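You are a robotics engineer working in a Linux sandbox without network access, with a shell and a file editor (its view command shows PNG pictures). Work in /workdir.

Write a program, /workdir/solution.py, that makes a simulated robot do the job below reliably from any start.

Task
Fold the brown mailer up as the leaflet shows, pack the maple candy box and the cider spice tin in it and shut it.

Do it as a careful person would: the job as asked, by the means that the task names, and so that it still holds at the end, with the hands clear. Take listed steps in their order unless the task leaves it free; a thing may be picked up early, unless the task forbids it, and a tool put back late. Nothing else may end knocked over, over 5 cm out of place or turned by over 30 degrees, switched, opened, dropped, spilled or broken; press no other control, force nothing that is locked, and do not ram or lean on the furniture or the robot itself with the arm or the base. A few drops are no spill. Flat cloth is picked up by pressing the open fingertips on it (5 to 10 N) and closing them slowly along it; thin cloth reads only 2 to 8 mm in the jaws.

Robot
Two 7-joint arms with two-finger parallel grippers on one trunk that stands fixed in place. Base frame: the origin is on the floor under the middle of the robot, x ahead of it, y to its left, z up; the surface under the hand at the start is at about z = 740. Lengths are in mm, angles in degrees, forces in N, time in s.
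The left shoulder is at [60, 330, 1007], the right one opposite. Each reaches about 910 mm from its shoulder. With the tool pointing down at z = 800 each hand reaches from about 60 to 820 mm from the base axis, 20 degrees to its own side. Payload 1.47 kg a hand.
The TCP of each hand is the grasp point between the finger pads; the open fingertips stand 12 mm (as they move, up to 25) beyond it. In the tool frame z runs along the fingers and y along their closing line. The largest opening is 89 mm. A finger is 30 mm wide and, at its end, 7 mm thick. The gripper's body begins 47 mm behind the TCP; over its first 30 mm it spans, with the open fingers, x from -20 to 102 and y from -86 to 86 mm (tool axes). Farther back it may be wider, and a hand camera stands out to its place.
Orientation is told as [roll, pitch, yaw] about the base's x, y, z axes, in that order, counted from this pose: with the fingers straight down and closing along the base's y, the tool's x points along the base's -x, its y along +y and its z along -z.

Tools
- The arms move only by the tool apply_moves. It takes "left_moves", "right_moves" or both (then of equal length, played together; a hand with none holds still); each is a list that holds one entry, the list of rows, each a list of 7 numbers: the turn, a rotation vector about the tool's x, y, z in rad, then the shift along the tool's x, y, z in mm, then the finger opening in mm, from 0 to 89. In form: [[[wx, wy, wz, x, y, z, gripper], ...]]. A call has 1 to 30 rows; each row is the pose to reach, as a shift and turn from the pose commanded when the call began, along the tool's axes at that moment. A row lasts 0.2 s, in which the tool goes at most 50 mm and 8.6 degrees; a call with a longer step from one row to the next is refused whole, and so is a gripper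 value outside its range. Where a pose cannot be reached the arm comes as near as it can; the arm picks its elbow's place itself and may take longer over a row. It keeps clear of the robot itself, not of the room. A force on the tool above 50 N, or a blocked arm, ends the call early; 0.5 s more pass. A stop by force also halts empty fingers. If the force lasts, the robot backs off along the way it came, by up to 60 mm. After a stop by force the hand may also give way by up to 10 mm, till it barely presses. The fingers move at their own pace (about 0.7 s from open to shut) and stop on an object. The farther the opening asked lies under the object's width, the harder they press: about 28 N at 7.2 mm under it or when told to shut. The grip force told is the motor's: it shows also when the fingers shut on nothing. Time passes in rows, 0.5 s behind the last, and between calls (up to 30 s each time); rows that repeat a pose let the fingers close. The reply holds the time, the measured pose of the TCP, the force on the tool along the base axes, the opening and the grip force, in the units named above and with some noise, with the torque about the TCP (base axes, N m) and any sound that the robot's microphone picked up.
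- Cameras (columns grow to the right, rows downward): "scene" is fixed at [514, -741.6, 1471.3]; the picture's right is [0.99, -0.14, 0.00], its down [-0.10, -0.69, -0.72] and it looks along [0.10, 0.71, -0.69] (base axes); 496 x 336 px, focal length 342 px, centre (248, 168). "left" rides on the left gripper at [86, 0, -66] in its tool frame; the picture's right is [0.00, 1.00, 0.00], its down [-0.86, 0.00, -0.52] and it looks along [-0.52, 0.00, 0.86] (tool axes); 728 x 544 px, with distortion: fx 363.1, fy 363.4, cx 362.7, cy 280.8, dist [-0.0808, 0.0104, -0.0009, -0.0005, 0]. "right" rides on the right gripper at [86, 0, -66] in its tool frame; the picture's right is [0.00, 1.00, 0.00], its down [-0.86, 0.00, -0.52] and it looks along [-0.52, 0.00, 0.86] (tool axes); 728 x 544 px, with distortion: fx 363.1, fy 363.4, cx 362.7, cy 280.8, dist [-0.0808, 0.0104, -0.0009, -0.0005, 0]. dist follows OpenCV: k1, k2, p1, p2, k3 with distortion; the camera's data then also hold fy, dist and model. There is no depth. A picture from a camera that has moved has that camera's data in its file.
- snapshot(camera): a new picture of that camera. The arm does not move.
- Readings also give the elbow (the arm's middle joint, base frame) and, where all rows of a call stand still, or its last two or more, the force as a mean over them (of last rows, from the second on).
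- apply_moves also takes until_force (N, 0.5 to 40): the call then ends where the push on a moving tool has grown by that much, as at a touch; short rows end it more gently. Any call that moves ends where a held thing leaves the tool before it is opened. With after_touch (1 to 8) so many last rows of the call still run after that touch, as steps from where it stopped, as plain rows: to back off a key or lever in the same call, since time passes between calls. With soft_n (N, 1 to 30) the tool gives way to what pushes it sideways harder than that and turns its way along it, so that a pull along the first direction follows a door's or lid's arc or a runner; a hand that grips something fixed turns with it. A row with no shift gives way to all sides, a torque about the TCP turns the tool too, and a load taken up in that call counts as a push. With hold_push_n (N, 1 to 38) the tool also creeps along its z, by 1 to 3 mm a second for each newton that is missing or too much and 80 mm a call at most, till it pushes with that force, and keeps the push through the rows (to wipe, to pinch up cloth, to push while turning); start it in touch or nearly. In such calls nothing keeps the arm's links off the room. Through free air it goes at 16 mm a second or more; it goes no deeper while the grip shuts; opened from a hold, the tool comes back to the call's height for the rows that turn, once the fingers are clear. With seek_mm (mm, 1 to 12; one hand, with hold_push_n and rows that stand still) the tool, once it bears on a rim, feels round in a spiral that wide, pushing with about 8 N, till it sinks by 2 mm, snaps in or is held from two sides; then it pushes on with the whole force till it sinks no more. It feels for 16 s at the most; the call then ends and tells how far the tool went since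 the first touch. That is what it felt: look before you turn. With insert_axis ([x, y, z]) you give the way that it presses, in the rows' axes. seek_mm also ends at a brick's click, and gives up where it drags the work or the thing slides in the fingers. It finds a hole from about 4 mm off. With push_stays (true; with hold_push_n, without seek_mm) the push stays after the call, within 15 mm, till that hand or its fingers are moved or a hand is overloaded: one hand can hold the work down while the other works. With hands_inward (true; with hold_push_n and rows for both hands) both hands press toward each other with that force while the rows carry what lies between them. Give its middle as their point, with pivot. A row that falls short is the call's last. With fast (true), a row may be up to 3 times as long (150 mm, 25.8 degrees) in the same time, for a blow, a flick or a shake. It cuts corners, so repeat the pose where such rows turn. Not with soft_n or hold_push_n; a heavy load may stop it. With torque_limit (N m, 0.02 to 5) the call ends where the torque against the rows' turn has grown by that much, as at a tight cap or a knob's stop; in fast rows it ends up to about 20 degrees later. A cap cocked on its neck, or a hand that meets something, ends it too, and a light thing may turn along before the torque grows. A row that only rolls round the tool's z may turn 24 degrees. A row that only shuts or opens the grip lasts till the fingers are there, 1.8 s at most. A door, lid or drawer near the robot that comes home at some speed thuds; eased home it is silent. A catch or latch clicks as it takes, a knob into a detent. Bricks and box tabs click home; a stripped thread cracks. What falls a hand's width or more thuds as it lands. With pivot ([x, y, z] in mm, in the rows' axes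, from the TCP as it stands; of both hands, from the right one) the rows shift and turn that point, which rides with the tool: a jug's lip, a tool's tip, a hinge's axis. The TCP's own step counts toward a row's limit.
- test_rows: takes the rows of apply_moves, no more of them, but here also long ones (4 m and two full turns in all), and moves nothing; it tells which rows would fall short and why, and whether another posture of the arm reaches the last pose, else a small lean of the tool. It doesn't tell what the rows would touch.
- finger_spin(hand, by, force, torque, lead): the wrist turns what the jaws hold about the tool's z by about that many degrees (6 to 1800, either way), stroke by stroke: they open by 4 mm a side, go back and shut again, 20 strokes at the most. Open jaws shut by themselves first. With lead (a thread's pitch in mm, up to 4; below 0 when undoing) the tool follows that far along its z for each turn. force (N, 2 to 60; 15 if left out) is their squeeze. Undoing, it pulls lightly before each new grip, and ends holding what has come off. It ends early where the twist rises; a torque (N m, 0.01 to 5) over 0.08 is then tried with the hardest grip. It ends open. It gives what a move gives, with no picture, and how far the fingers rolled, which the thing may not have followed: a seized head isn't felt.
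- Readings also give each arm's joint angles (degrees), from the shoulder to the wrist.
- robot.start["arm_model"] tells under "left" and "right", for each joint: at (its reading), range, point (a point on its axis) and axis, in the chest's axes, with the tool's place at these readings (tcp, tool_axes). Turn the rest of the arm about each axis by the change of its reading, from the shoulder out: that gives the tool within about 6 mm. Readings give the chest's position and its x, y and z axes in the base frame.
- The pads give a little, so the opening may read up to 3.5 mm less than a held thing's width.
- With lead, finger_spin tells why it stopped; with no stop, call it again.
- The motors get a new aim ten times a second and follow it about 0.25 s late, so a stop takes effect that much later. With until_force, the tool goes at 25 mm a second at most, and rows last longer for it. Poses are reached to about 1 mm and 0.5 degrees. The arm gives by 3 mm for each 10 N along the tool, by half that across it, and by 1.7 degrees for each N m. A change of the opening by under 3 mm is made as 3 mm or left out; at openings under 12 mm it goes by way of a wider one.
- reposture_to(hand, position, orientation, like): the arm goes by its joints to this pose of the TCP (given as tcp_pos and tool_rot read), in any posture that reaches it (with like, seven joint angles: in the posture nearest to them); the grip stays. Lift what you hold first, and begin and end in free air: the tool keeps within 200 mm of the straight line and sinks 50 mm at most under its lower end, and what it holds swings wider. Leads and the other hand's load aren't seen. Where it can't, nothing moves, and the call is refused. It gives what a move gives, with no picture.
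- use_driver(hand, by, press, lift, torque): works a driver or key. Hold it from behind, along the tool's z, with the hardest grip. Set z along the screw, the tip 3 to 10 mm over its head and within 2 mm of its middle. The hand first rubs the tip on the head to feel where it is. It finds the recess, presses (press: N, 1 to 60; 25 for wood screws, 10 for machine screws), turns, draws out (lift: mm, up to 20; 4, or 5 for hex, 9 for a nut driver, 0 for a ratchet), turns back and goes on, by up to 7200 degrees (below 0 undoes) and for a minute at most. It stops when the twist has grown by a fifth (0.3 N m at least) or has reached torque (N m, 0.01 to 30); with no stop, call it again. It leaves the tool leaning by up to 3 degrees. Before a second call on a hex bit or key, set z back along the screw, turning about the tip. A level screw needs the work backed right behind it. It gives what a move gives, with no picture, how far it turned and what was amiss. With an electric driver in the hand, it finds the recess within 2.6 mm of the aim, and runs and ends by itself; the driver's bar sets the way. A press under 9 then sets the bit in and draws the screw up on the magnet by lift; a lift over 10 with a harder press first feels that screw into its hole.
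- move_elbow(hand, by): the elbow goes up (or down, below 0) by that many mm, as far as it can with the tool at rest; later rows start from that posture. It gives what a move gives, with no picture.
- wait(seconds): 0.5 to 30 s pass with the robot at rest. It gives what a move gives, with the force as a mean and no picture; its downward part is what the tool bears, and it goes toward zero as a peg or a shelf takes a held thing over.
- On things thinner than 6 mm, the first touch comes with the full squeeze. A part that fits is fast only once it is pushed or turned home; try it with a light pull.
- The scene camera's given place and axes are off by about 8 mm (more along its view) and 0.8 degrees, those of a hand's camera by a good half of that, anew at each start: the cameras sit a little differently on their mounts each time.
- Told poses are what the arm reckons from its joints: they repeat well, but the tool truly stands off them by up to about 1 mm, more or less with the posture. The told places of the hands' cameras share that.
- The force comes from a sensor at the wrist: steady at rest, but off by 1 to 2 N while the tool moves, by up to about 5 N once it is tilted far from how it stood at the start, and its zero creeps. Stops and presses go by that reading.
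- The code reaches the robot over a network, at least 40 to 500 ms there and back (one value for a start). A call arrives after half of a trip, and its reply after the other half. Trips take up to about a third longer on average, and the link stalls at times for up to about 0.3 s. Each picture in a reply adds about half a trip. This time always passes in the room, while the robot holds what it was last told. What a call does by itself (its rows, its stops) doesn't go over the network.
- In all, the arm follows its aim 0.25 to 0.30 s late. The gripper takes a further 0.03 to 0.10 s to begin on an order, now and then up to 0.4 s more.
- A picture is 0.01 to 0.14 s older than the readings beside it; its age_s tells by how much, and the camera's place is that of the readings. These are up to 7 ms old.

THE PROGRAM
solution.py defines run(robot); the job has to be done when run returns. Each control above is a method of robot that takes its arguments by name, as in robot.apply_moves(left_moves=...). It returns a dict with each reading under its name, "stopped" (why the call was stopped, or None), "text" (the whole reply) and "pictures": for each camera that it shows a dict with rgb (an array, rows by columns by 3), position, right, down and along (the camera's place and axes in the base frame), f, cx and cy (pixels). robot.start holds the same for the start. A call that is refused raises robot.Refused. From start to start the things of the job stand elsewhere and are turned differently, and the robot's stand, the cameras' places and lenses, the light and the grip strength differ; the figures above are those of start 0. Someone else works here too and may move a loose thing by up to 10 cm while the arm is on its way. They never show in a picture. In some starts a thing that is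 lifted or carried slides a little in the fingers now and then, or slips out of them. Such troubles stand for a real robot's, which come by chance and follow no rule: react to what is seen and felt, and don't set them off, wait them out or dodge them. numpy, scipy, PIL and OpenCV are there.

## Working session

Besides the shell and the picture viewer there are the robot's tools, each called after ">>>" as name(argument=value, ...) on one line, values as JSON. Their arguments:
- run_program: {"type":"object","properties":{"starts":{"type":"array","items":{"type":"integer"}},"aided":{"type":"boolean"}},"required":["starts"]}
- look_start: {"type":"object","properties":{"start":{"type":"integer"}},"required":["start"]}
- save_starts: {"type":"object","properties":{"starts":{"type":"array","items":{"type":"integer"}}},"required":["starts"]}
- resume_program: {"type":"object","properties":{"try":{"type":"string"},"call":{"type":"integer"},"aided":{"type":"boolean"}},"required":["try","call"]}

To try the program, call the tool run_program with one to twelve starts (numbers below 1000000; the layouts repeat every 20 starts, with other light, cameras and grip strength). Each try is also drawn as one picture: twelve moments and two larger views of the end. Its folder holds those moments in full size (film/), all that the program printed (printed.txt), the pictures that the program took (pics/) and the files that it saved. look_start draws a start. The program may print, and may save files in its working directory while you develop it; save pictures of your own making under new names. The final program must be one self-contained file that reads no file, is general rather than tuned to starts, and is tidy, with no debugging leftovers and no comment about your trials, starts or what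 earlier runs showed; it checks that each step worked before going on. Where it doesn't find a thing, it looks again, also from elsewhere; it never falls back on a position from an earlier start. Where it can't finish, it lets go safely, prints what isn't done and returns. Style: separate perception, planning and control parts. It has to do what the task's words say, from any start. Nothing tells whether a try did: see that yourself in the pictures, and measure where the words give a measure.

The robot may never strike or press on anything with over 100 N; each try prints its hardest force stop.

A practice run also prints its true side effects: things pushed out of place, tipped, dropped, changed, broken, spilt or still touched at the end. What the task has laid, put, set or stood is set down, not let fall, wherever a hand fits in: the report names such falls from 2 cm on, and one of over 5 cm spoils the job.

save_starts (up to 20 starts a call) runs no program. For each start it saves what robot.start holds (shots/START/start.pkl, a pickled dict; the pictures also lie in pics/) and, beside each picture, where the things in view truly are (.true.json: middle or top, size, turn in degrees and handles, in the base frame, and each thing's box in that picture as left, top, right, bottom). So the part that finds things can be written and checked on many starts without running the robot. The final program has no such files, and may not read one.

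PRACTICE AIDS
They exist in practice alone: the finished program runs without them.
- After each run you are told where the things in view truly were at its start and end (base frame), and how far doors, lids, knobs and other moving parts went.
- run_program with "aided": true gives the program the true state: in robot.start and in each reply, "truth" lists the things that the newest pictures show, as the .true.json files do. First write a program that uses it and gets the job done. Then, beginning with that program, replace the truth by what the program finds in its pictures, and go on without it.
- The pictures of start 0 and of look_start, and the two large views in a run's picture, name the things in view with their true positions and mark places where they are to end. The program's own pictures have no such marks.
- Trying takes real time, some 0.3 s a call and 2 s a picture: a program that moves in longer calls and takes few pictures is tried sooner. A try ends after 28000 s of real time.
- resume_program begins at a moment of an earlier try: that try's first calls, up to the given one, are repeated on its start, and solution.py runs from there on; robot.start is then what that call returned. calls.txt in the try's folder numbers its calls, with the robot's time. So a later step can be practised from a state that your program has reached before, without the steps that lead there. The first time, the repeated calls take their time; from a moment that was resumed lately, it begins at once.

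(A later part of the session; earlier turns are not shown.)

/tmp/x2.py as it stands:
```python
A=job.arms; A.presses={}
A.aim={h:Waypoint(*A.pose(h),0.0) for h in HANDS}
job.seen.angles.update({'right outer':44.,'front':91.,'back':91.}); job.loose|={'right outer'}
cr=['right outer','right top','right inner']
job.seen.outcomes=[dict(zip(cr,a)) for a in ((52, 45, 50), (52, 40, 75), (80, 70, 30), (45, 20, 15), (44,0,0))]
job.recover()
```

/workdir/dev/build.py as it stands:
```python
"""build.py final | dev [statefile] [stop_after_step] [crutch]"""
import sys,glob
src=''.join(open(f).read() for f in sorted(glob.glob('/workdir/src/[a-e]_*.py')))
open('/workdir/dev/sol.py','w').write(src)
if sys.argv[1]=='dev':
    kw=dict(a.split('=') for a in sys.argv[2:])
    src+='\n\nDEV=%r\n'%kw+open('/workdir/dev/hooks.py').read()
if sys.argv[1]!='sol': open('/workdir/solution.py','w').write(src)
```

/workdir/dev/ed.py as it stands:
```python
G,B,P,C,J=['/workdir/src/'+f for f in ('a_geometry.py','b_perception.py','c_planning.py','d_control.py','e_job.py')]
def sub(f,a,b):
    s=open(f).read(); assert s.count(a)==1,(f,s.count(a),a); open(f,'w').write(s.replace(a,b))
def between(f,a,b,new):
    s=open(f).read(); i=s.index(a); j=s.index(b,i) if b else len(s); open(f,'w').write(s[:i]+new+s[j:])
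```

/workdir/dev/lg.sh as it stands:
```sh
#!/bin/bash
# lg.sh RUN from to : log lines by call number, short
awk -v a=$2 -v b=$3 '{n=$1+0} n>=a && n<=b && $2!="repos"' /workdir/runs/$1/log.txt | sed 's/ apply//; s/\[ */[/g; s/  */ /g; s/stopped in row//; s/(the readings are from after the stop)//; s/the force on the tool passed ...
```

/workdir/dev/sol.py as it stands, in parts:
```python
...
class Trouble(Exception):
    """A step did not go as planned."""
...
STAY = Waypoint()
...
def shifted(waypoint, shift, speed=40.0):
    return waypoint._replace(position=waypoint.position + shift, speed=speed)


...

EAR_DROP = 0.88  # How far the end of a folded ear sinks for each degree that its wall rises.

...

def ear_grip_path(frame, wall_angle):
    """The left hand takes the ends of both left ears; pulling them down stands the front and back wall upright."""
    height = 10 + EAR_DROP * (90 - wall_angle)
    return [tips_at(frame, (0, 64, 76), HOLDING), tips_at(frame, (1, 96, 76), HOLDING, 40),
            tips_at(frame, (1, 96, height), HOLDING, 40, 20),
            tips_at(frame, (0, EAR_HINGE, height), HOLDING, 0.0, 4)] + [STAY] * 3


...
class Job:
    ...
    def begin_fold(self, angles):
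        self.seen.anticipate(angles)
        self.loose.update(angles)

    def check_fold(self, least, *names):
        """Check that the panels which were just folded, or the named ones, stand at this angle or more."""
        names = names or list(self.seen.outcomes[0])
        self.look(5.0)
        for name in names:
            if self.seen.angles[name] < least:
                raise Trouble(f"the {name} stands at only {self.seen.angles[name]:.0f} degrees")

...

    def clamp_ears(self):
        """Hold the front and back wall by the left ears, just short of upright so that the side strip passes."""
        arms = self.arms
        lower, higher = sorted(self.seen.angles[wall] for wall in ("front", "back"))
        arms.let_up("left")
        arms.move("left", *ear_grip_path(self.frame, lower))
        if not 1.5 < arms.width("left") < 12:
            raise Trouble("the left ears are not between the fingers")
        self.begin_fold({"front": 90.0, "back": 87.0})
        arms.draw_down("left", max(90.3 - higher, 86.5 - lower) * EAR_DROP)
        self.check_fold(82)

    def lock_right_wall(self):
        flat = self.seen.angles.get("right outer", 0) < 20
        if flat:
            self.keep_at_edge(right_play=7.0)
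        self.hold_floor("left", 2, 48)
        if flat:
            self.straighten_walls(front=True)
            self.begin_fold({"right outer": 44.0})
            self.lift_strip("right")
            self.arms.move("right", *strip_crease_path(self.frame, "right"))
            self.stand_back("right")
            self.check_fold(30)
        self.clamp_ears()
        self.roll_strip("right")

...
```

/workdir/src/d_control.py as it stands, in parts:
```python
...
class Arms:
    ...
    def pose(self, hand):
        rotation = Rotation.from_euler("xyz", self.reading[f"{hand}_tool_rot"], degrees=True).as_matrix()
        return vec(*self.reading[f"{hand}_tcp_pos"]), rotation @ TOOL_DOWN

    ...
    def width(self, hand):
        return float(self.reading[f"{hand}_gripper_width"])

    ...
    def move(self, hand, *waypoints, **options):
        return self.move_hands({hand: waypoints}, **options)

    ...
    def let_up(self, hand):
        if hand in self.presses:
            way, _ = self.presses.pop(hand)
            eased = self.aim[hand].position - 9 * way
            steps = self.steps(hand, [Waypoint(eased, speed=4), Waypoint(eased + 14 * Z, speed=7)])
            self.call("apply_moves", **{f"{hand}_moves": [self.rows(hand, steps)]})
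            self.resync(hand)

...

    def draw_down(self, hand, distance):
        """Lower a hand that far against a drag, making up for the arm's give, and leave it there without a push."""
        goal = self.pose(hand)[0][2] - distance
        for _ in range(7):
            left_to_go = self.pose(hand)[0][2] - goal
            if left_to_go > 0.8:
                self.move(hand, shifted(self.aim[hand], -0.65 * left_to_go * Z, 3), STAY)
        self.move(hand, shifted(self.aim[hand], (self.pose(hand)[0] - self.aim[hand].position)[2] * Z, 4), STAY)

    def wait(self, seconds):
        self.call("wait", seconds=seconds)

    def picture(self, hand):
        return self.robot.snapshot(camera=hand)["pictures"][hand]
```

```bash
cd /workdir; dev/lg.sh 049_start19 99 142 140 | grep -v "^[0-9]* wait"
```

```text
100 r[-3.3 -96.4 130.5] F[0.2 -0.1 -0.6] w0.0 FW89 BW77 LFE90 LBE90 RFE90 RT36 RI68 RW6
101 l[1.1 95.1 7.5] F[-0.2 0.7 -0.1] w14.8 FW78 BW75 LFE90 LBE88 RFE90 RT35 RI68 RW6
102 l[1.4 95.5 130.5] F[0.3 0.4 0.1] w14.8 LFE90 LBE88 RFE90 RBE87 RO51 RT35 RI68 RW6
104 l[-10.5 154.2 200. ] F[0. 0.2 0.3] w0.0 FW78 BW75 LFE90 RFE90 RBE87 RO51 RT35 RI68 RW6
 107 fit q0.89 ev353 [418. -12. -3.3] e[-1.1 0.1 -0.3] BW75 FW78 RBE90/87 RFE95/90 RO50/51 LBE90/88 LFE90/90 RT40/35 RI64/68
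108 l[-8.8 155.8 200.1] F[0.2 0.8 0.2] w0.0 LFE90 LBE88 RFE90 RBE87 RO51 RT35 RI68 RW6
109 r[-8.7 -155.3 199.4] F[0.2 0.1 -0.6] w0.0 LFE90 LBE88 RFE90 RBE87 RO51 RT35 RI68 RW6
110 l[1.9 48.9 69.3] F[0.2 0.1 0.9] w0.0 FW78 BW75 LFE90 LBE88 RFE90 RI68 RW6
111 l[1.3 48.9 8.3] F[0. 0. 0.5] w0.0 FW78 BW75 LFE90 LBE88 RFE90 RBE87 RW6
112 l[1.4 48.7 4.1] F[-1.7 1.5 6.6] w0.0 FW78 BW75 LFE90 LBE88 RFE90 RBE87 RW6
113 l[1.5 48.8 3.9] F[-1.1 0.9 24.6] w0.0 FW78 BW75 LFE90 LBE88 RFE90 RBE87 RW6
 115 fit q0.85 ev163 [418. -12.4 -3.2] e[-1.6 -0.5 -0.1] RBE91/87 RFE95/90
116 l[-0.9 51.2 10.2] F[0.1 0.4 0.3] w0.0 FW78 BW74 LFE90 LBE88 RFE90 RBE87 RW6
117 l[0.6 94.8 23.9] F[-0.1 0.2 0.5] w3.3 FW78 BW74 LFE90 LBE90 RT35 RI68 RW6
118 l[1.5 92.9 23.8] F[-5. 1.4 13.9] w3.3 FW78 BW75 LFE92 LBE92 RT35 RI68 RW6
119 l[1.9 93.2 18. ] F[-3.7 1.7 14.8] w3.3 FW84 BW80 LFE91 LBE91 RT35 RI68 RW6
120 l[2.4 93.2 14.5] F[-2.6 1.7 13.8] w3.3 FW88 BW84 LFE91 LBE91 RT35 RI68 RW6
121 l[2.6 93.3 14. ] F[-2.5 1.6 12.9] w3.3 FW88 BW84 LFE91 LBE91 RT35 RI68 RW6
122 l[-0. 94.6 14.6] F[0. 0. 0.3] w3.0 FW89 BW84 LFE90 LBE90 RT35 RI68 RW6
 124 fit q0.86 ev124 [416.1 -12.3 -3.4] e[-0.9 -0. -0.6] BW84/84 FW88/89
126 r[-3.7 -201.7 113.3] F[0.1 0.1 -0.3] w52.2 FW89 BW84 LFE90 LBE90 RT35 RI68 RW6
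127 r[-4.1 -81.3 20.9] F[0.3 -0.6 0.3] w37.4 FW88 LFE90 LBE90 RFE90 RBE89 RO90 RT51 RI96 RW6
129 r[-3.6 -93.7 9.3] F[0.1 0.6 0. ] w25.5 FW88 LFE90 LBE90 RFE89 RBE89 RO90 RT58 RI111
130 r[-4.2 -94.9 64.5] F[-0.3 0.8 5.2] w0.0 LFE90 LBE90 RFE89 RBE86 RO49 RT40 RI80 RW6
131 r[-4.5 -96.1 64.1] F[2. 1.6 20. ] w0.0 LFE90 LBE90 RFE89 RBE84 RO48 RT40 RI81 RW6
132 r[-4.3 -95.4 74.6] F[0.3 -0.1 -0.3] w0.0 LFE90 LBE90 RFE89 RBE85 RO48 RT37 RI73 RW6
133 r[-4.6 -96. 129.9] F[0.1 0. -0.4] w0.0 FW88 BW84 LFE90 LBE90 RFE89 RT36 RI69 RW6
134 l[1.8 94.5 14.2] F[0.1 0.3 0.1] w15.9 FW78 BW75 LFE90 LBE88 RFE89 RT36 RI69 RW6
135 l[2.3 94.6 130.5] F[0.2 0. 0.1] w15.9 LFE90 LBE88 RFE89 RBE85 RO48 RT36 RI69 RW6
137 l[-10.1 154.7 199.3] F[0. 0.1 0.1] w0.0 FW78 BW75 LFE90 RFE89 RBE85 RO48 RT36 RI69 RW6
 140 fit q0.89 ev381 [416.1 -12.8 -3.2] e[-1. 0.3 -0.2] BW75 FW78 RBE88/85 RFE95/89 RO46/48 LBE89/88 LFE90/90 RT43/36 RI63/69
141 l[-9.9 154.6 200.4] F[0.4 0.1 -0.1] w0.0 LFE90 LBE88 RFE89 RBE85 RO48 RT36 RI69 RW6
142 r[-9.6 -155.2 200.2] F[0.2 0.1 -0.4] w0.0 LFE90 LBE88 RFE89 RBE85 RO48 RT36 RI69 RW6
```

```bash
cd /workdir; cat > /tmp/e1.py <<'E'
import sys; sys.path.insert(0,'/workdir/dev')
from ed import *
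between(J,"    def clamp_ears","    def lock_right_wall",'''    def clamp_ears(self):
        """Hold the front and back wall upright by the left ears.

        Leaning out, a wall lifts its ear into the way of the side wall's top. Leaning in, the back wall brings the
        lid's wing into the way of the side strip.
        """
        def lean():
            return 89.5 - min(self.seen.angles[wall] for wall in ("front", "back"))

        arms = self.arms
        arms.let_up("left")
        arms.move("left", *ear_grip_path(self.frame, lean()))
        if not 1.5 < arms.width("left") < 12:
            raise Trouble("the left ears are not between the fingers")
        self.begin_fold({"front": 91.0, "back": 89.0})
        arms.draw_down("left", EAR_DROP * lean())
        self.check_fold(82)
        arms.draw_down("left", EAR_DROP * lean())
        arms.ease("left")

''')
sub(P,"def ear_grip_path(frame, wall_angle):","def ear_grip_path(frame, wall_lean):")
sub(P,"height = 10 + EAR_DROP * (90 - wall_angle)","height = 10 + EAR_DROP * wall_lean")
sub(P,"EAR_DROP = 0.88","EAR_DROP = 0.94")
between(C,"    def draw_down","    def wait(",'''    def draw_down(self, hand, distance):
        """Lower a hand that far against a drag, making up for the arm's give."""
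        goal = self.pose(hand)[0][2] - distance
        for _ in range(7):
            left_to_go = self.pose(hand)[0][2] - goal
            if left_to_go > 0.7:
                self.move(hand, shifted(self.aim[hand], -(0.6 * left_to_go + 0.4) * Z, 3), STAY)

    def ease(self, hand):
        """Take the downward push off a hand, which stays at its height."""
        self.move(hand, shifted(self.aim[hand], (self.pose(hand)[0] - self.aim[hand].position)[2] * Z, 4), STAY)

''')
E
python3 /tmp/e1.py; python3 dev/build.py dev tries=1 state=/workdir/runs/043_start19/states.pkl step=6 last=7 pre=/tmp/x2.py
```

```text
(no output)
```

>>> resume_program(try="042_start19", call=127, aided=true)

```text
start 19: the program ran to its end; ended at 386 s after 42 calls; force stops 0; side effects: none; picture: runs/050_start19/film.png
truly, at the start (base frame, mm): brown mailer middle [547.0, -119.0, 741.0], turned -103.0 degrees; maple candy box middle [527.0, 227.0, 748.0], turned 145.0 degrees; brown mailer inside top [551.0, -120.0, 743.0], turned -103.0 degrees; cider spice tin middle [549.0, -376.0, 748.0], turned -167.0 degrees; brown mailer left front ear middle [493.0, 15.0, 741.0], turned to -0.0 degrees (shut 90.0, open 0.0); brown mailer left inner wall middle [589.0, 70.0, 741.0], turned to 0.0 degrees (shut 90.0, open 0.0); brown mailer left wall top middle [582.0, 38.0, 741.0], turned to 0.0 degrees (shut 90.0, open 0.0); brown mailer left outer wall middle [575.0, 6.0, 741.0], turned to -0.0 degrees (shut 90.0, open 0.0); brown mailer front wall middle [466.0, -101.0, 741.0], turned to 0.0 degrees (shut 90.0, open 0.0); brown mailer right front ear middle [441.0, -217.0, 741.0], turned to -0.0 degrees (shut 90.0, open 0.0); brown mailer left back ear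 middle [653.0, -21.0, 741.0], turned to 0.0 degrees (shut 90.0, open 0.0); brown mailer right outer wall middle [519.0, -244.0, 741.0], turned to -0.0 degrees (shut 90.0, open 0.0); brown mailer right wall top middle [512.0, -276.0, 741.0], turned to 0.0 degrees (shut 90.0, open 0.0); brown mailer right inner wall middle [505.0, -307.0, 741.0], turned to 0.0 degrees (shut 90.0, open 0.0); brown mailer back wall middle [629.0, -137.0, 741.0], turned to -0.0 degrees (shut 90.0, open 0.0); brown mailer right back ear middle [602.0, -253.0, 741.0], turned to 0.0 degrees (shut 90.0, open 0.0)
truly, at the end (base frame, mm): brown mailer middle [417.0, -12.0, 741.0], turned -93.0 degrees; maple candy box middle [527.0, 227.0, 748.0], turned 145.0 degrees; brown mailer inside top [421.0, -13.0, 743.0], turned -93.0 degrees; cider spice tin middle [549.0, -376.0, 748.0], turned -167.0 degrees; brown mailer right inner wall middle [411.0, -125.0, 805.0], turned to 69.4 degrees (shut 90.0, open 0.0); brown mailer left lid wing middle [507.0, 91.0, 849.0], turned to 0.0 degrees (shut 90.0, open 0.0); brown mailer right lid wing middle [493.0, -125.0, 850.0], turned to 6.2 degrees (shut 90.0, open 0.0); brown mailer right wall top middle [409.0, -150.0, 789.0], turned to 35.5 degrees (shut 90.0, open 0.0); brown mailer right front ear middle [375.0, -105.0, 774.0], turned to 89.2 degrees (shut 90.0, open 0.0); brown mailer left back ear middle [461.0, 81.0, 775.0], turned to 88.3 degrees (shut 90.0, open 0.0); brown mailer left front ear middle [385.0, 84.0, 774.0], turned to 89.9 degrees (shut 90.0, open 0.0); brown mailer right back ear middle [450.0, -111.0, 775.0], turned to 85.6 degrees (shut 90.0, open 0.0); brown mailer right outer wall middle [410.0, -130.0, 764.0], turned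 to 48.2 degrees (shut 90.0, open 0.0); brown mailer lid middle [501.0, -17.0, 849.0], turned to -0.9 degrees (shut 90.0, open 0.0); brown mailer tuck flap middle [522.0, -18.0, 924.0], turned to 1.0 degrees (shut 90.0, open 0.0); brown mailer left outer wall middle [424.0, 115.0, 742.0], turned to 0.5 degrees (shut 90.0, open 0.0)
truly, parts that move: brown mailer left front ear turns from 90 (shut) to 0 (open) degrees: -0 at the start, -0 to 92.2 on the way, 89.9 at the end; brown mailer left inner wall turns from 90 (shut) to 0 (open) degrees: 0 at the start, 0 to 0.1 on the way, 0.1 at the end; brown mailer left wall top turns from 90 (shut) to 0 (open) degrees: 0 at the start, 0 to 0.3 on the way, 0.2 at the end; brown mailer left outer wall turns from 90 (shut) to 0 (open) degrees: -0 at the start, -0 to 0.7 on the way, 0.5 at the end; brown mailer front wall turns from 90 (shut) to 0 (open) degrees: 0 at the start, 0 to 92.6 on the way, 77.5 at the end; brown mailer right front ear turns from 90 (shut) to 0 (open) degrees: -0 at the start, -0 to 90 on the way, 89.2 at the end; brown mailer left back ear turns from 90 (shut) to 0 (open) degrees: 0 at the start, 0 to 92.4 on the way, 88.3 at the end; brown mailer right outer wall turns from 90 (shut) to 0 (open) degrees: -0 at the start, -0 to 89.6 on the way, 48.2 at the end
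  107 fit q0.90 ev354 [418.  -12.1  -3.3] e[-1.1  0.  -0.3] RO50/51 BW75 RFE96/90 LBE89/88 LFE90/90 FW78 RBE90/87 RT40/35 RI64/68
6 lock the right wall @107 t315
  115 fit q0.81 ev132 [418.4 -12.4  -3.3] e[-1.3 -0.4 -0.1] RFE95/90 RBE91/87
  122 fit q0.87 ev129 [417.8 -12.7  -3.3] e[-1.1  0.2 -0.3] BW88/88 FW91/92
Trying to lock the right wall: the tabs did not click home.
FAILED at 6 lock the right wall 138
```

```bash
cd /workdir; dev/lg.sh 050_start19 117 137 140 | grep -v "^[0-9]* wait"
```

```text
117 l[0.6 95.2 23.2] F[0.5 0.2 0.6] w3.3 FW77 BW74 LFE90 LBE90 RT35 RI68 RW6
118 l[1. 92.7 22.5] F[-5.3 1.8 15.6] w3.3 FW78 BW74 LFE92 LBE92 RT35 RI68 RW6
119 l[1.7 93.7 13.2] F[-2.6 1.8 12.4] w3.3 FW88 BW84 LFE91 LBE91 RT35 RI68 RW6
120 l[2. 93.7 9.7] F[-2.1 1.6 10.5] w3.3 FW92 BW88 LFE91 LBE91 RI68 RW6
 122 fit q0.87 ev129 [417.8 -12.7 -3.3] e[-1.1 0.2 -0.3] BW88/88 FW91/92
123 l[2.5 94.4 9.3] F[-2.4 2.8 13. ] w3.3 FW92 BW89 LFE91 LBE91 RI68 RW6
124 l[2.5 94.3 9.3] F[-2.5 3. 13. ] w3.3 FW92 BW89 LFE91 LBE91 RI68 RW6
125 l[2.5 94.3 9.3] F[-3.3 3.9 16.2] w3.3 FW93 BW89 LFE91 LBE91 RI68 RW6
126 l[2.5 94.3 9.2] F[-4.7 2.9 17.9] w3.3 FW93 BW89 LFE91 LBE91 RI68 RW6
127 l[2.6 94.2 9.2] F[-5.6 3.4 20. ] w3.3 FW93 BW89 LFE91 LBE91 RI68 RW6
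128 l[2.7 94.2 9.1] F[-6.5 4.3 22.3] w3.3 FW93 BW89 LFE91 LBE91 RI68 RW6
129 l[2.5 93.8 8.3] F[-6.8 4.3 23.1] w3.3 FW93 BW90 LFE91 LBE91 RI68 RW6
130 l[0.3 95.5 8.6] F[0.5 0.2 0.6] w3.0 FW92 BW90 LFE90 LBE90 RI68 RW6
132 r[-3.7 -200.1 113.8] F[0.3 0. -0.3] w52.2 FW92 BW90 LFE90 LBE90 RT35 RI68 RW6
133 r[-4.4 -81.7 21.2] F[0.1 0.8 -0.1] w37.7 FW92 LFE90 LBE90 RFE90 RBE89 RO89 RT49 RI99 RW6
135 r[-4.5 -93.7 8.7] F[0.1 0.6 0.3] w25.5 LFE90 LBE90 RFE90 RBE90 RO90 RT58 RI112 RW6
136 r[-4.2 -95.1 63.5] F[0.1 0.4 2.2] w0.0 LFE90 LBE90 RFE89 RBE86 RO48 RT40 RI82 RW6
137 r[-4.3 -95.3 62.8] F[4.4 3.1 17.4] w0.0 LFE90 LBE90 RFE89 RBE86 RO48 RT40 RI82 RW6
```

```bash
cd /workdir; ls; ls dev; wc -l src/*
```

```text
dev
pics
runs
shots
solution.py
src
start0
P.py
__pycache__
all.py
all2.py
all3.py
all3b.py
build.py
dry.py
earc.py
ed.py
fake.py
fits.py
hooks.py
hyp.py
kin.py
lg.sh
lib.py
lid.py
model.py
ovl.py
probe.py
refit.py
sheet.py
sol.py
solution_042.py
stages.py
vis.py
  141 src/a_geometry.py
  446 src/b_perception.py
  414 src/c_planning.py
  225 src/d_control.py
  492 src/e_job.py
 1718 total
```

```bash
cd /workdir; cat src/e_job.py
```

```text
# ======================================================================================================================
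# The job
# ======================================================================================================================

TRIES = 3
HOLD_FORCE = 25.0
SAFE_HEIGHT = 130.0


class Job:
    """The steps. Each one can begin with the hands clear, checks its own result and raises Trouble if that is amiss."""

    def __init__(self, robot):
        self.arms = Arms(robot)
        self.seen = Tracker(self.arms.picture)
        self.holder = self.goal = None
        self.loose = set()

    @property
    def frame(self):
        return self.seen.frame

    def steps(self):
        return [("find the mailer, the candy box and the tin", self.survey),
                ("slide the blank to the table's edge", self.slide_blank),
                ("fold up the back wall", self.fold_back_wall),
                ("fold up the front wall", self.fold_front_wall),
                ("fold in the left ears", lambda: self.fold_ears("left")),
                ("fold in the right ears", lambda: self.fold_ears("right")),
                ("lock the right wall", self.lock_right_wall),
                ("lock the left wall", self.lock_left_wall),
                ("draw the box onto the table", self.draw_box_in),
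                ("bend the lid's left wing", lambda: self.bend_wing("left")),
                ("bend the lid's right wing", lambda: self.bend_wing("right")),
                ("bend the tuck flap", self.bend_flap),
                (f"pack the {CANDY.name}", lambda: self.pack(CANDY, CARD)),
                (f"pack the {TIN.name}", lambda: self.pack(TIN, CARD + CANDY.height)),
                ("shut the lid", self.shut_lid)]

    def attempt(self, what, step):
        for again in range(TRIES):
            try:
                if again:
                    self.recover()
                step()
                return True
            except Trouble as trouble:
                print(f"Trying to {what}: {trouble}.")
        return False

    def recover(self):
        self.let_go()
        if self.goal:
            self.clear_view()
            self.look(play=10.0)

    def let_go(self):
        """Set down what is carried, free both hands and lift them, each as far as it can go."""
        arms = self.arms
        for hand in sorted(HANDS, key=lambda hand: hand == self.holder):
            try:
                arms.let_up(hand)
                if arms.loads.pop(hand, None):
                    height = arms.tips(hand)[2] - self.seen.table_z - GRIP_HEIGHT
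                    arms.move(hand, shifted(arms.aim[hand], -height * Z, 5), until_force=6)
                if arms.aim[hand].gap < arms.width(hand) - 1.2:
                    arms.move(hand, fingers(min(WIDE_OPEN, arms.width(hand) + 12)), STAY)
                arms.rise(hand, self.seen.table_z + SAFE_HEIGHT, 15)
            except Trouble as trouble:
                print(f"Freeing the {hand} hand: {trouble}.")
        self.holder = None

    # ---- Shared moves and checks -----------------------------------------------------------------------------------

    def stand_back(self, hand, outward=False):
        """Take a hand up and aside, to where its camera sees the mailer."""
        if hand == self.holder:
            self.holder = None
        self.arms.let_up(hand)
        self.arms.rise(hand, self.seen.table_z + SAFE_HEIGHT)
        self.arms.swing(hand, look_pose(self.frame, hand, outward))

    def clear_view(self):
        for hand in sorted(HANDS, key=lambda hand: hand == self.holder):
            self.stand_back(hand)

    def look(self, play=3.0):
        """Measure the mailer and its loose panels, if need be from elsewhere. Gives the views that showed it."""
        views = self.seen.views()
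        if self.seen.follow(views, dict.fromkeys(self.loose, play)):
            return views
        for outward in (True, False):
            for hand in HANDS:
                if hand != self.holder:
                    self.stand_back(hand, outward)
            views = self.seen.views()
            if self.seen.search(views, dict.fromkeys(self.loose, 8.0)):
                return views
        raise Trouble("the mailer is not to be seen")

    def begin_fold(self, angles):
        self.seen.anticipate(angles)
        self.loose.update(angles)

    def check_fold(self, least, *names):
        """Check that the panels which were just folded, or the named ones, stand at this angle or more."""
        names = names or list(self.seen.outcomes[0])
        self.look(5.0)
        for name in names:
            if self.seen.angles[name] < least:
                raise Trouble(f"the {name} stands at only {self.seen.angles[name]:.0f} degrees")

    def pin(self, hand, above, on, force):
        """Press on the mailer to hold it, and measure it once it is held."""
        self.arms.move(hand, *above)
        if self.arms.move(hand, shifted(on, 7 * Z), until_force=6):
            raise Trouble(f"the {hand} hand met something on its way down")
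        self.arms.move(hand, on._replace(speed=3))
        self.arms.press(hand, force)
        self.holder, last = hand, self.frame
        self.look()
        if not self.frame.near(last, 10, 5):
            raise Trouble("the mailer has moved")

    def hold_floor(self, hand, u, v):
        if hand != self.holder:
            self.clear_view()
            *above, on = [tips_at(self.frame, (u, v, w), HOLDING) for w in (SAFE_HEIGHT, 70, 2)]
            self.pin(hand, above, on, HOLD_FORCE)

    def crease(self, hand, fold, seconds, back):
        self.arms.move(hand, *fold)
        self.arms.wait(seconds)
        self.arms.move(hand, *back)

    # ---- Finding and placing the blank -----------------------------------------------------------------------------

    def survey(self):
        table = Frame(0, 0, self.seen.table_z, 0)
        for x, y, height in ((500, 170, 240), (450, 200, 330), (580, 260, 260)):
            for hand, s in SIDE.items():
                self.arms.swing(hand, tips_at(table, (x, s * y, height), upright(s * 10)))
            views = self.seen.views()
            if self.seen.find_blank(views):
                break
        else:
            raise Trouble("the blank or the table's edge is not to be seen")
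        corners = cage_corners(self.frame, self.seen.edge.moved(OVERHANG, 0))
        for hand in HANDS:
            self.arms.swing(hand, cage_pose(self.frame, corners[hand], 12, 190))
        views += self.seen.views()
        if not self.seen.calibrate(views):
            raise Trouble("the views of the blank do not agree")
        for item in (CANDY, TIN):
            if not self.seen.find_item(item, views):
                self.search_item(item)
        self.goal, in_the_way = work_place(self.frame, self.seen.edge, self.seen.places)
        for item in in_the_way:
            self.set_aside(item)

    def slide_blank(self):
        flat = self.seen.angles.get("back", 0) < 10
        for _ in range(6):
            if not flat:
                self.goal = self.seen.edge.moved(OVERHANG, self.seen.edge.to_local(self.frame.origin)[1])
            miss = self.goal.to_local(self.frame.origin)
            if abs(miss[0]) < 4 and abs(miss[1]) < 15 and abs(self.frame.yaw - self.goal.yaw) < 1.5:
                return
            corners = cage_corners(self.frame, self.goal, flat)
            heights = self.land_beside(corners)
            if heights:
                frames = slide_frames(self.frame, self.goal)
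                self.arms.move_hands({
                    hand: [cage_pose(frames[0], corner, 12, heights[hand])]
                    + [cage_pose(frame, corner, 0, heights[hand], 20) for frame in frames]
                    + [cage_pose(self.goal, corner, 6, w) for w in (heights[hand], 150)]
                    for hand, corner in corners.items()})
                self.seen.frame = self.goal
            for hand in HANDS:
                self.arms.rise(hand, self.seen.table_z + 148)
            self.look()
        raise Trouble("the blank does not come to lie at the edge")

    def keep_at_edge(self, right_play=25.0):
        """Slide the partly folded blank back if it has strayed from the table's edge."""
        left, right = (self.seen.inset(SIDE[hand] * 215) - OVERHANG for hand in HANDS)
        if not (-25 < left < 25 and -25 < right < right_play):
            self.clear_view()
            self.slide_blank()
            self.clear_view()

    def land_beside(self, corners):
        """Set the fingertips on the table in the blank's corners. Their heights, or None if the blank has moved."""
        start = self.frame
        for hand in HANDS:
            self.arms.swing(hand, cage_pose(start, corners[hand], 12, 150))
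        self.arms.move_hands({hand: [cage_pose(start, corners[hand], 12, 12)] for hand in HANDS})
        if not (self.seen.follow(self.seen.views(), {}) and self.frame.near(start, 5, 2)):
            return None
        heights = {}
        for hand in HANDS:
            if self.arms.move(hand, cage_pose(start, corners[hand], 12, -6, 5), until_force=4):
                heights[hand] = self.arms.tips(hand)[2] - 1.5 - self.seen.table_z
        if not heights or max(heights.values()) - min(heights.values()) > 2.2:
            return None
        return {hand: heights.get(hand, min(heights.values()) + 0.7) for hand in HANDS}

    # ---- Walls -----------------------------------------------------------------------------------------------------

    def fold_back_wall(self):
        """Pressing the overhanging front wall tips the blank's far end up, so that a finger gets under it."""
        self.slide_blank()
        frame, arms = self.frame, self.arms
        beside = back_pusher(frame, 15, 190, 90, 25, -170, 40)
        arms.swing("right", shifted(beside, vec(-60, -30, 150)))
        arms.swing("left", leaning_press(frame, -100, 130))
        arms.move_hands({"left": [leaning_press(frame, -100, 8)], "right": [shifted(beside, 60 * Z), beside]})
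        dip = (100 - self.seen.inset()) * sind(14) / cosd(14)
        arms.move("left", leaning_press(frame, -100, 3, 5), leaning_press(frame, -98, 3 - dip, 3))
        arms.move("right", back_pusher(frame, 15, 190, 90, 25, -66, 30))
        arms.move("left", *[leaning_press(frame, *pose) for pose in
                            ((-100, 5, 5), (-100, 30), (-16, 30), (-16, 6, 10), (-16, 2, 3))])
        arms.press("left", HOLD_FORCE)
        self.holder = "left"
        fold, back = back_wall_paths(frame)
        self.begin_fold({"back": 74.0})
        self.crease("right", fold, 10, back)
        self.stand_back("right")
        self.check_fold(62)

    def fold_front_wall(self):
        self.keep_at_edge()
        self.hold_floor("right", 20, -45)
        fold, back = front_wall_paths(self.frame)
        self.arms.swing("left", shifted(fold[0], vec(0, 60, 40)))
        self.begin_fold({"front": 78.0})
        self.crease("left", fold, 10, back)
        self.stand_back("left")
        self.check_fold(66)

    def fold_ears(self, hand):
        self.keep_at_edge()
        self.hold_floor(OTHER[hand], *((20, -45) if hand == "left" else (2, 48)))
        if hand == "right" and self.seen.angles["back"] < 68:
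            self.straighten_walls(front=False)
        walls = [wall for wall in ("back", "front") if self.seen.angles.get(f"{hand} {wall} ear", 0) < 82]
        self.begin_fold({f"{hand} {wall} ear": 90.0 for wall in walls})
        for wall in walls:
            fold, back = ear_paths(self.frame, hand, wall, self.seen.angles[wall])
            if wall == walls[0]:
                self.arms.swing(hand, shifted(fold[0], vec(0, SIDE[hand] * 20, 120)))
            self.crease(hand, fold, 7, back)
        self.stand_back(hand)
        self.check_fold(82)

    def straighten_walls(self, front):
        path = straightening_path(self.frame, self.seen.angles, front)
        self.arms.swing("right", path[0])
        self.begin_fold({"back": 74.0, "front": 78.0} if front else {"back": 74.0})
        self.arms.move("right", *path)
        self.stand_back("right")
        self.check_fold(62)

    def lift_strip(self, hand):
        path = strip_lift_path(self.frame, hand, self.seen.edge)
        self.arms.swing(hand, path[0])
        self.arms.move(hand, *path)

    def clamp_ears(self):
        """Hold the front and back wall upright by the left ears.

        Leaning out, a wall lifts its ear into the way of the side wall's top. Leaning in, the back wall brings the
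        lid's wing into the way of the side strip.
        """
        def lean():
            return 89.5 - min(self.seen.angles[wall] for wall in ("front", "back"))

        arms = self.arms
        arms.let_up("left")
        arms.move("left", *ear_grip_path(self.frame, lean()))
        if not 1.5 < arms.width("left") < 12:
            raise Trouble("the left ears are not between the fingers")
        self.begin_fold({"front": 91.0, "back": 89.0})
        arms.draw_down("left", EAR_DROP * lean())
        self.check_fold(82)
        arms.draw_down("left", EAR_DROP * lean())
        arms.ease("left")

    def lock_right_wall(self):
        flat = self.seen.angles.get("right outer", 0) < 20
        if flat:
            self.keep_at_edge(right_play=7.0)
        self.hold_floor("left", 2, 48)
        if flat:
            self.straighten_walls(front=True)
            self.begin_fold({"right outer": 44.0})
            self.lift_strip("right")
            self.arms.move("right", *strip_crease_path(self.frame, "right"))
            self.stand_back("right")
            self.check_fold(30)
        self.clamp_ears()
        self.roll_strip("right")

    def lock_left_wall(self):
        self.clear_view()
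        self.look(play=5.0)
        if self.seen.angles.get("left outer", 0) < 20 and not -20 < self.seen.inset(215) - OVERHANG < 4:
            self.move_box("right", self.seen.edge.moved(OVERHANG, self.seen.edge.to_local(self.frame.origin)[1], 1.5))
        self.hold_floor("right", 0, -48)
        self.roll_strip("left")

    def roll_strip(self, hand):
        """Roll a side strip over the ears and press its top till the tabs click into the floor's slots."""
        arms, clicks = self.arms, self.arms.clicks
        creases = [f"{hand} {name}" for name in ("outer", "top", "inner")]
        outer, top, inner = (self.seen.angles.get(name, 0.0) for name in creases)
        over, straddle, pinch = strip_roll_paths(self.frame, hand)
        if top + inner > 60:
            path = strip_regrip_path(self.frame, hand, outer) + straddle[3:]
        elif outer > 20:
            path = strip_return_path(self.frame, hand) + over + straddle
        else:
            path = strip_lift_path(self.frame, hand, self.seen.edge) + over + straddle
        sprung = ((52, 45, 50), (52, 40, 75), (80, 70, 30), (45, 20, 15), (outer, top, inner))
        self.seen.outcomes = [dict(zip(creases, angles)) for angles in sprung]
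        arms.swing(hand, path[0])
        self.crease(hand, path, 6, pinch + [fingers(14), STAY, STAY, STAY, fingers(26), STAY])
        arms.resync(hand)
        arms.move(hand, wall_top_pose(self.frame, hand, 75, 26), fingers(0), STAY,
                  wall_top_pose(self.frame, hand, 62, speed=3))
        arms.press(hand, 22)
        arms.let_up(hand)
        if arms.clicks < clicks + 2:
            raise Trouble("the tabs did not click home")
        fixed = ["front", "back", f"{hand} front ear", f"{hand} back ear", *creases]
        self.seen.angles.update(dict.fromkeys(fixed, 90.0))
        self.seen.outcomes = [{}]
        self.loose -= set(fixed)
        self.let_go()

    # ---- Lid -------------------------------------------------------------------------------------------------------

    def move_box(self, hand, goal):
        """Slide the box by one of its locked side walls."""
        self.clear_view()
        self.look()
        self.arms.move(hand, wall_top_pose(self.frame, hand, 100, 30), wall_top_pose(self.frame, hand, 30, 30, 20),
                       fingers(0), STAY, STAY, STAY)
        if not 5 < self.arms.width(hand) < 15:
            raise Trouble(f"the {hand} wall is not between the fingers")
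        self.arms.move(hand, wall_top_pose(goal, hand, 30.5, speed=12), STAY, fingers(30), STAY,
                       wall_top_pose(goal, hand, 110, 30))
        self.seen.frame = goal
        self.clear_view()
        self.look()
        if not self.frame.near(goal, 12, 5):
            raise Trouble("the box did not follow the hand")

    def draw_box_in(self):
        self.move_box("left", self.seen.edge.moved(*BOX_PLACE))

    def bend_wing(self, hand):
        self.hold_floor(OTHER[hand], -20, -20 if hand == "left" else 35)
        fold, back = wing_paths(self.frame, hand)
        self.arms.swing(hand, fold[0])
        self.begin_fold({f"{hand} wing": 96.0})
        self.crease(hand, fold + [STAY] * 2, 8, back)
        self.stand_back(hand)
        self.check_fold(84)

    def bend_flap(self):
        self.hold_floor("left", -20, 35)
        self.crease_flap()
        self.clear_view()
        self.check_fold(45, "flap")

    def crease_flap(self):
        take, fold, back = flap_paths(self.frame, self.seen.angles.get("lid", 0.0))
        self.arms.swing("right", take[0])
        self.arms.move("right", *take)
        if not 1.2 < self.arms.width("right") < 8:
            raise Trouble("the tuck flap is not between the fingers")
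        self.begin_fold({"lid": -55.0, "flap": 64.0})
        self.crease("right", fold, 6, back)
        self.arms.move("right", tips_at(self.frame, (60, -190, 230), upright(90)))
        self.stand_back("right")

    def shut_lid(self):
        arms = self.arms
        self.clear_view()
        arms.swing("left", shifted(rim_press(self.frame, 170), vec(15, 45, 0)))
        self.pin("left", [rim_press(self.frame, 100)], rim_press(self.frame, 61), 22)
        if self.seen.angles["flap"] < 45:
            self.crease_flap()
            self.check_fold(45, "flap")
        forward, tuck, home = closing_paths(self.frame, self.seen.angles["lid"])
        arms.swing("right", forward[0])
        self.loose = {"lid", "flap"}
        self.seen.outcomes = [{"lid": lid, "flap": flap} for lid, flap in
                              ((90, 90), (72, 90), (50, 70), (50, 20), (50, -30), (15, 64), (15, 0), (-40, 64))]
        for path in (forward, tuck, home):
            arms.move("right", *path)
        arms.wait(5)
        arms.move("right", shifted(arms.aim["right"], 40 * Z, 4))
        self.clear_view()
        arms.swing("right", shifted(profile_pose(self.frame), 90 * Z))
        arms.move("right", profile_pose(self.frame))
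        self.check_fold(84, "lid")
        self.stand_back("right")

    # ---- Items -----------------------------------------------------------------------------------------------------

    def search_item(self, item):
        """Look for an item from several places over the table."""
        for du, dv in ((110, 300), (200, 420), (40, 420), (230, 150)):
            for hand, s in SIDE.items():
                self.arms.swing(hand, tips_at(self.seen.edge, (du, s * dv, 280), upright(s * 90)))
                if self.seen.find_item(item, self.seen.views([hand])):
                    return
        raise Trouble(f"the {item.name} is not to be seen")

    def pick(self, item):
        """Grip an item across its width. It is looked at on the way down, since it may be moved meanwhile."""
        for again in range(4):
            place = self.seen.places[item]
            hand = "left" if self.frame.to_local(place.origin)[1] > 0 else "right"
            self.arms.rise(hand, self.seen.table_z + SAFE_HEIGHT)
            self.arms.swing(hand, item_pose(place, item, hand, 150, WIDE_OPEN))
            if not self.seen.find_item(item, self.seen.views([hand])):
                self.search_item(item)
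                continue
            for height in (70, 28):
                self.arms.move(hand, item_pose(self.seen.places[item], item, hand, height, WIDE_OPEN))
                in_sight = self.seen.find_item(item, self.seen.views([hand]))
            if (in_sight or again) and self.grip(hand, item):
                return hand
        raise Trouble(f"the {item.name} did not come between the fingers")

    def grip(self, hand, item):
        arms, place = self.arms, self.seen.places[item]
        arms.move(hand, item_pose(place, item, hand, 28, WIDE_OPEN))
        if arms.move(hand, item_pose(place, item, hand, GRIP_HEIGHT, WIDE_OPEN, 8), until_force=8):
            return False
        arms.move(hand, fingers(item.width - SQUEEZE), STAY, STAY, STAY)
        if not -4.5 < arms.width(hand) - item.width < 3:
            arms.move(hand, fingers(WIDE_OPEN), STAY)
            return False
        arms.loads[hand] = arms.width(hand)
        return True

    def release(self, hand, item):
        del self.arms.loads[hand]
        self.arms.move(hand, fingers(item.width + 6), STAY, STAY)
        self.arms.rise(hand, self.seen.table_z + SAFE_HEIGHT, 20)

    def set_aside(self, item):
        hand = self.pick(item)
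        place, gap = self.seen.places[item], item.width - SQUEEZE
        spot = parking_place(self.frame, self.goal, item, place)
        self.arms.move(hand, item_pose(place, item, hand, 18, gap, 8), item_pose(spot, item, hand, 18, gap, 20),
                       item_pose(spot, item, hand, GRIP_HEIGHT + 1, gap, 4))
        self.release(hand, item)
        self.seen.places[item] = spot

    def is_packed(self, item):
        self.clear_view()
        return self.seen.shows_packed(item, self.look())

    def pack(self, item, level):
        """Lay an item in the box, on what lies that high in it."""
        if self.is_packed(item):
            return
        hand = self.pick(item)
        *carry, lay = packing_path(self.frame, item, hand, self.seen.places[item], level)
        self.arms.move(hand, *carry)
        self.arms.move(hand, lay, until_force=6)
        self.release(hand, item)
        if not self.is_packed(item):
            raise Trouble(f"the {item.name} is not to be seen in the mailer")


def run(robot):
    job = Job(robot)
    steps = job.steps()
    for number, (what, step) in enumerate(steps):
        if not job.attempt(what, step):
            job.let_go()
            print("Not done: " + "; ".join(what for what, _ in steps[number:]) + ".")
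            return
    print("The mailer is folded, packed and shut.")
```

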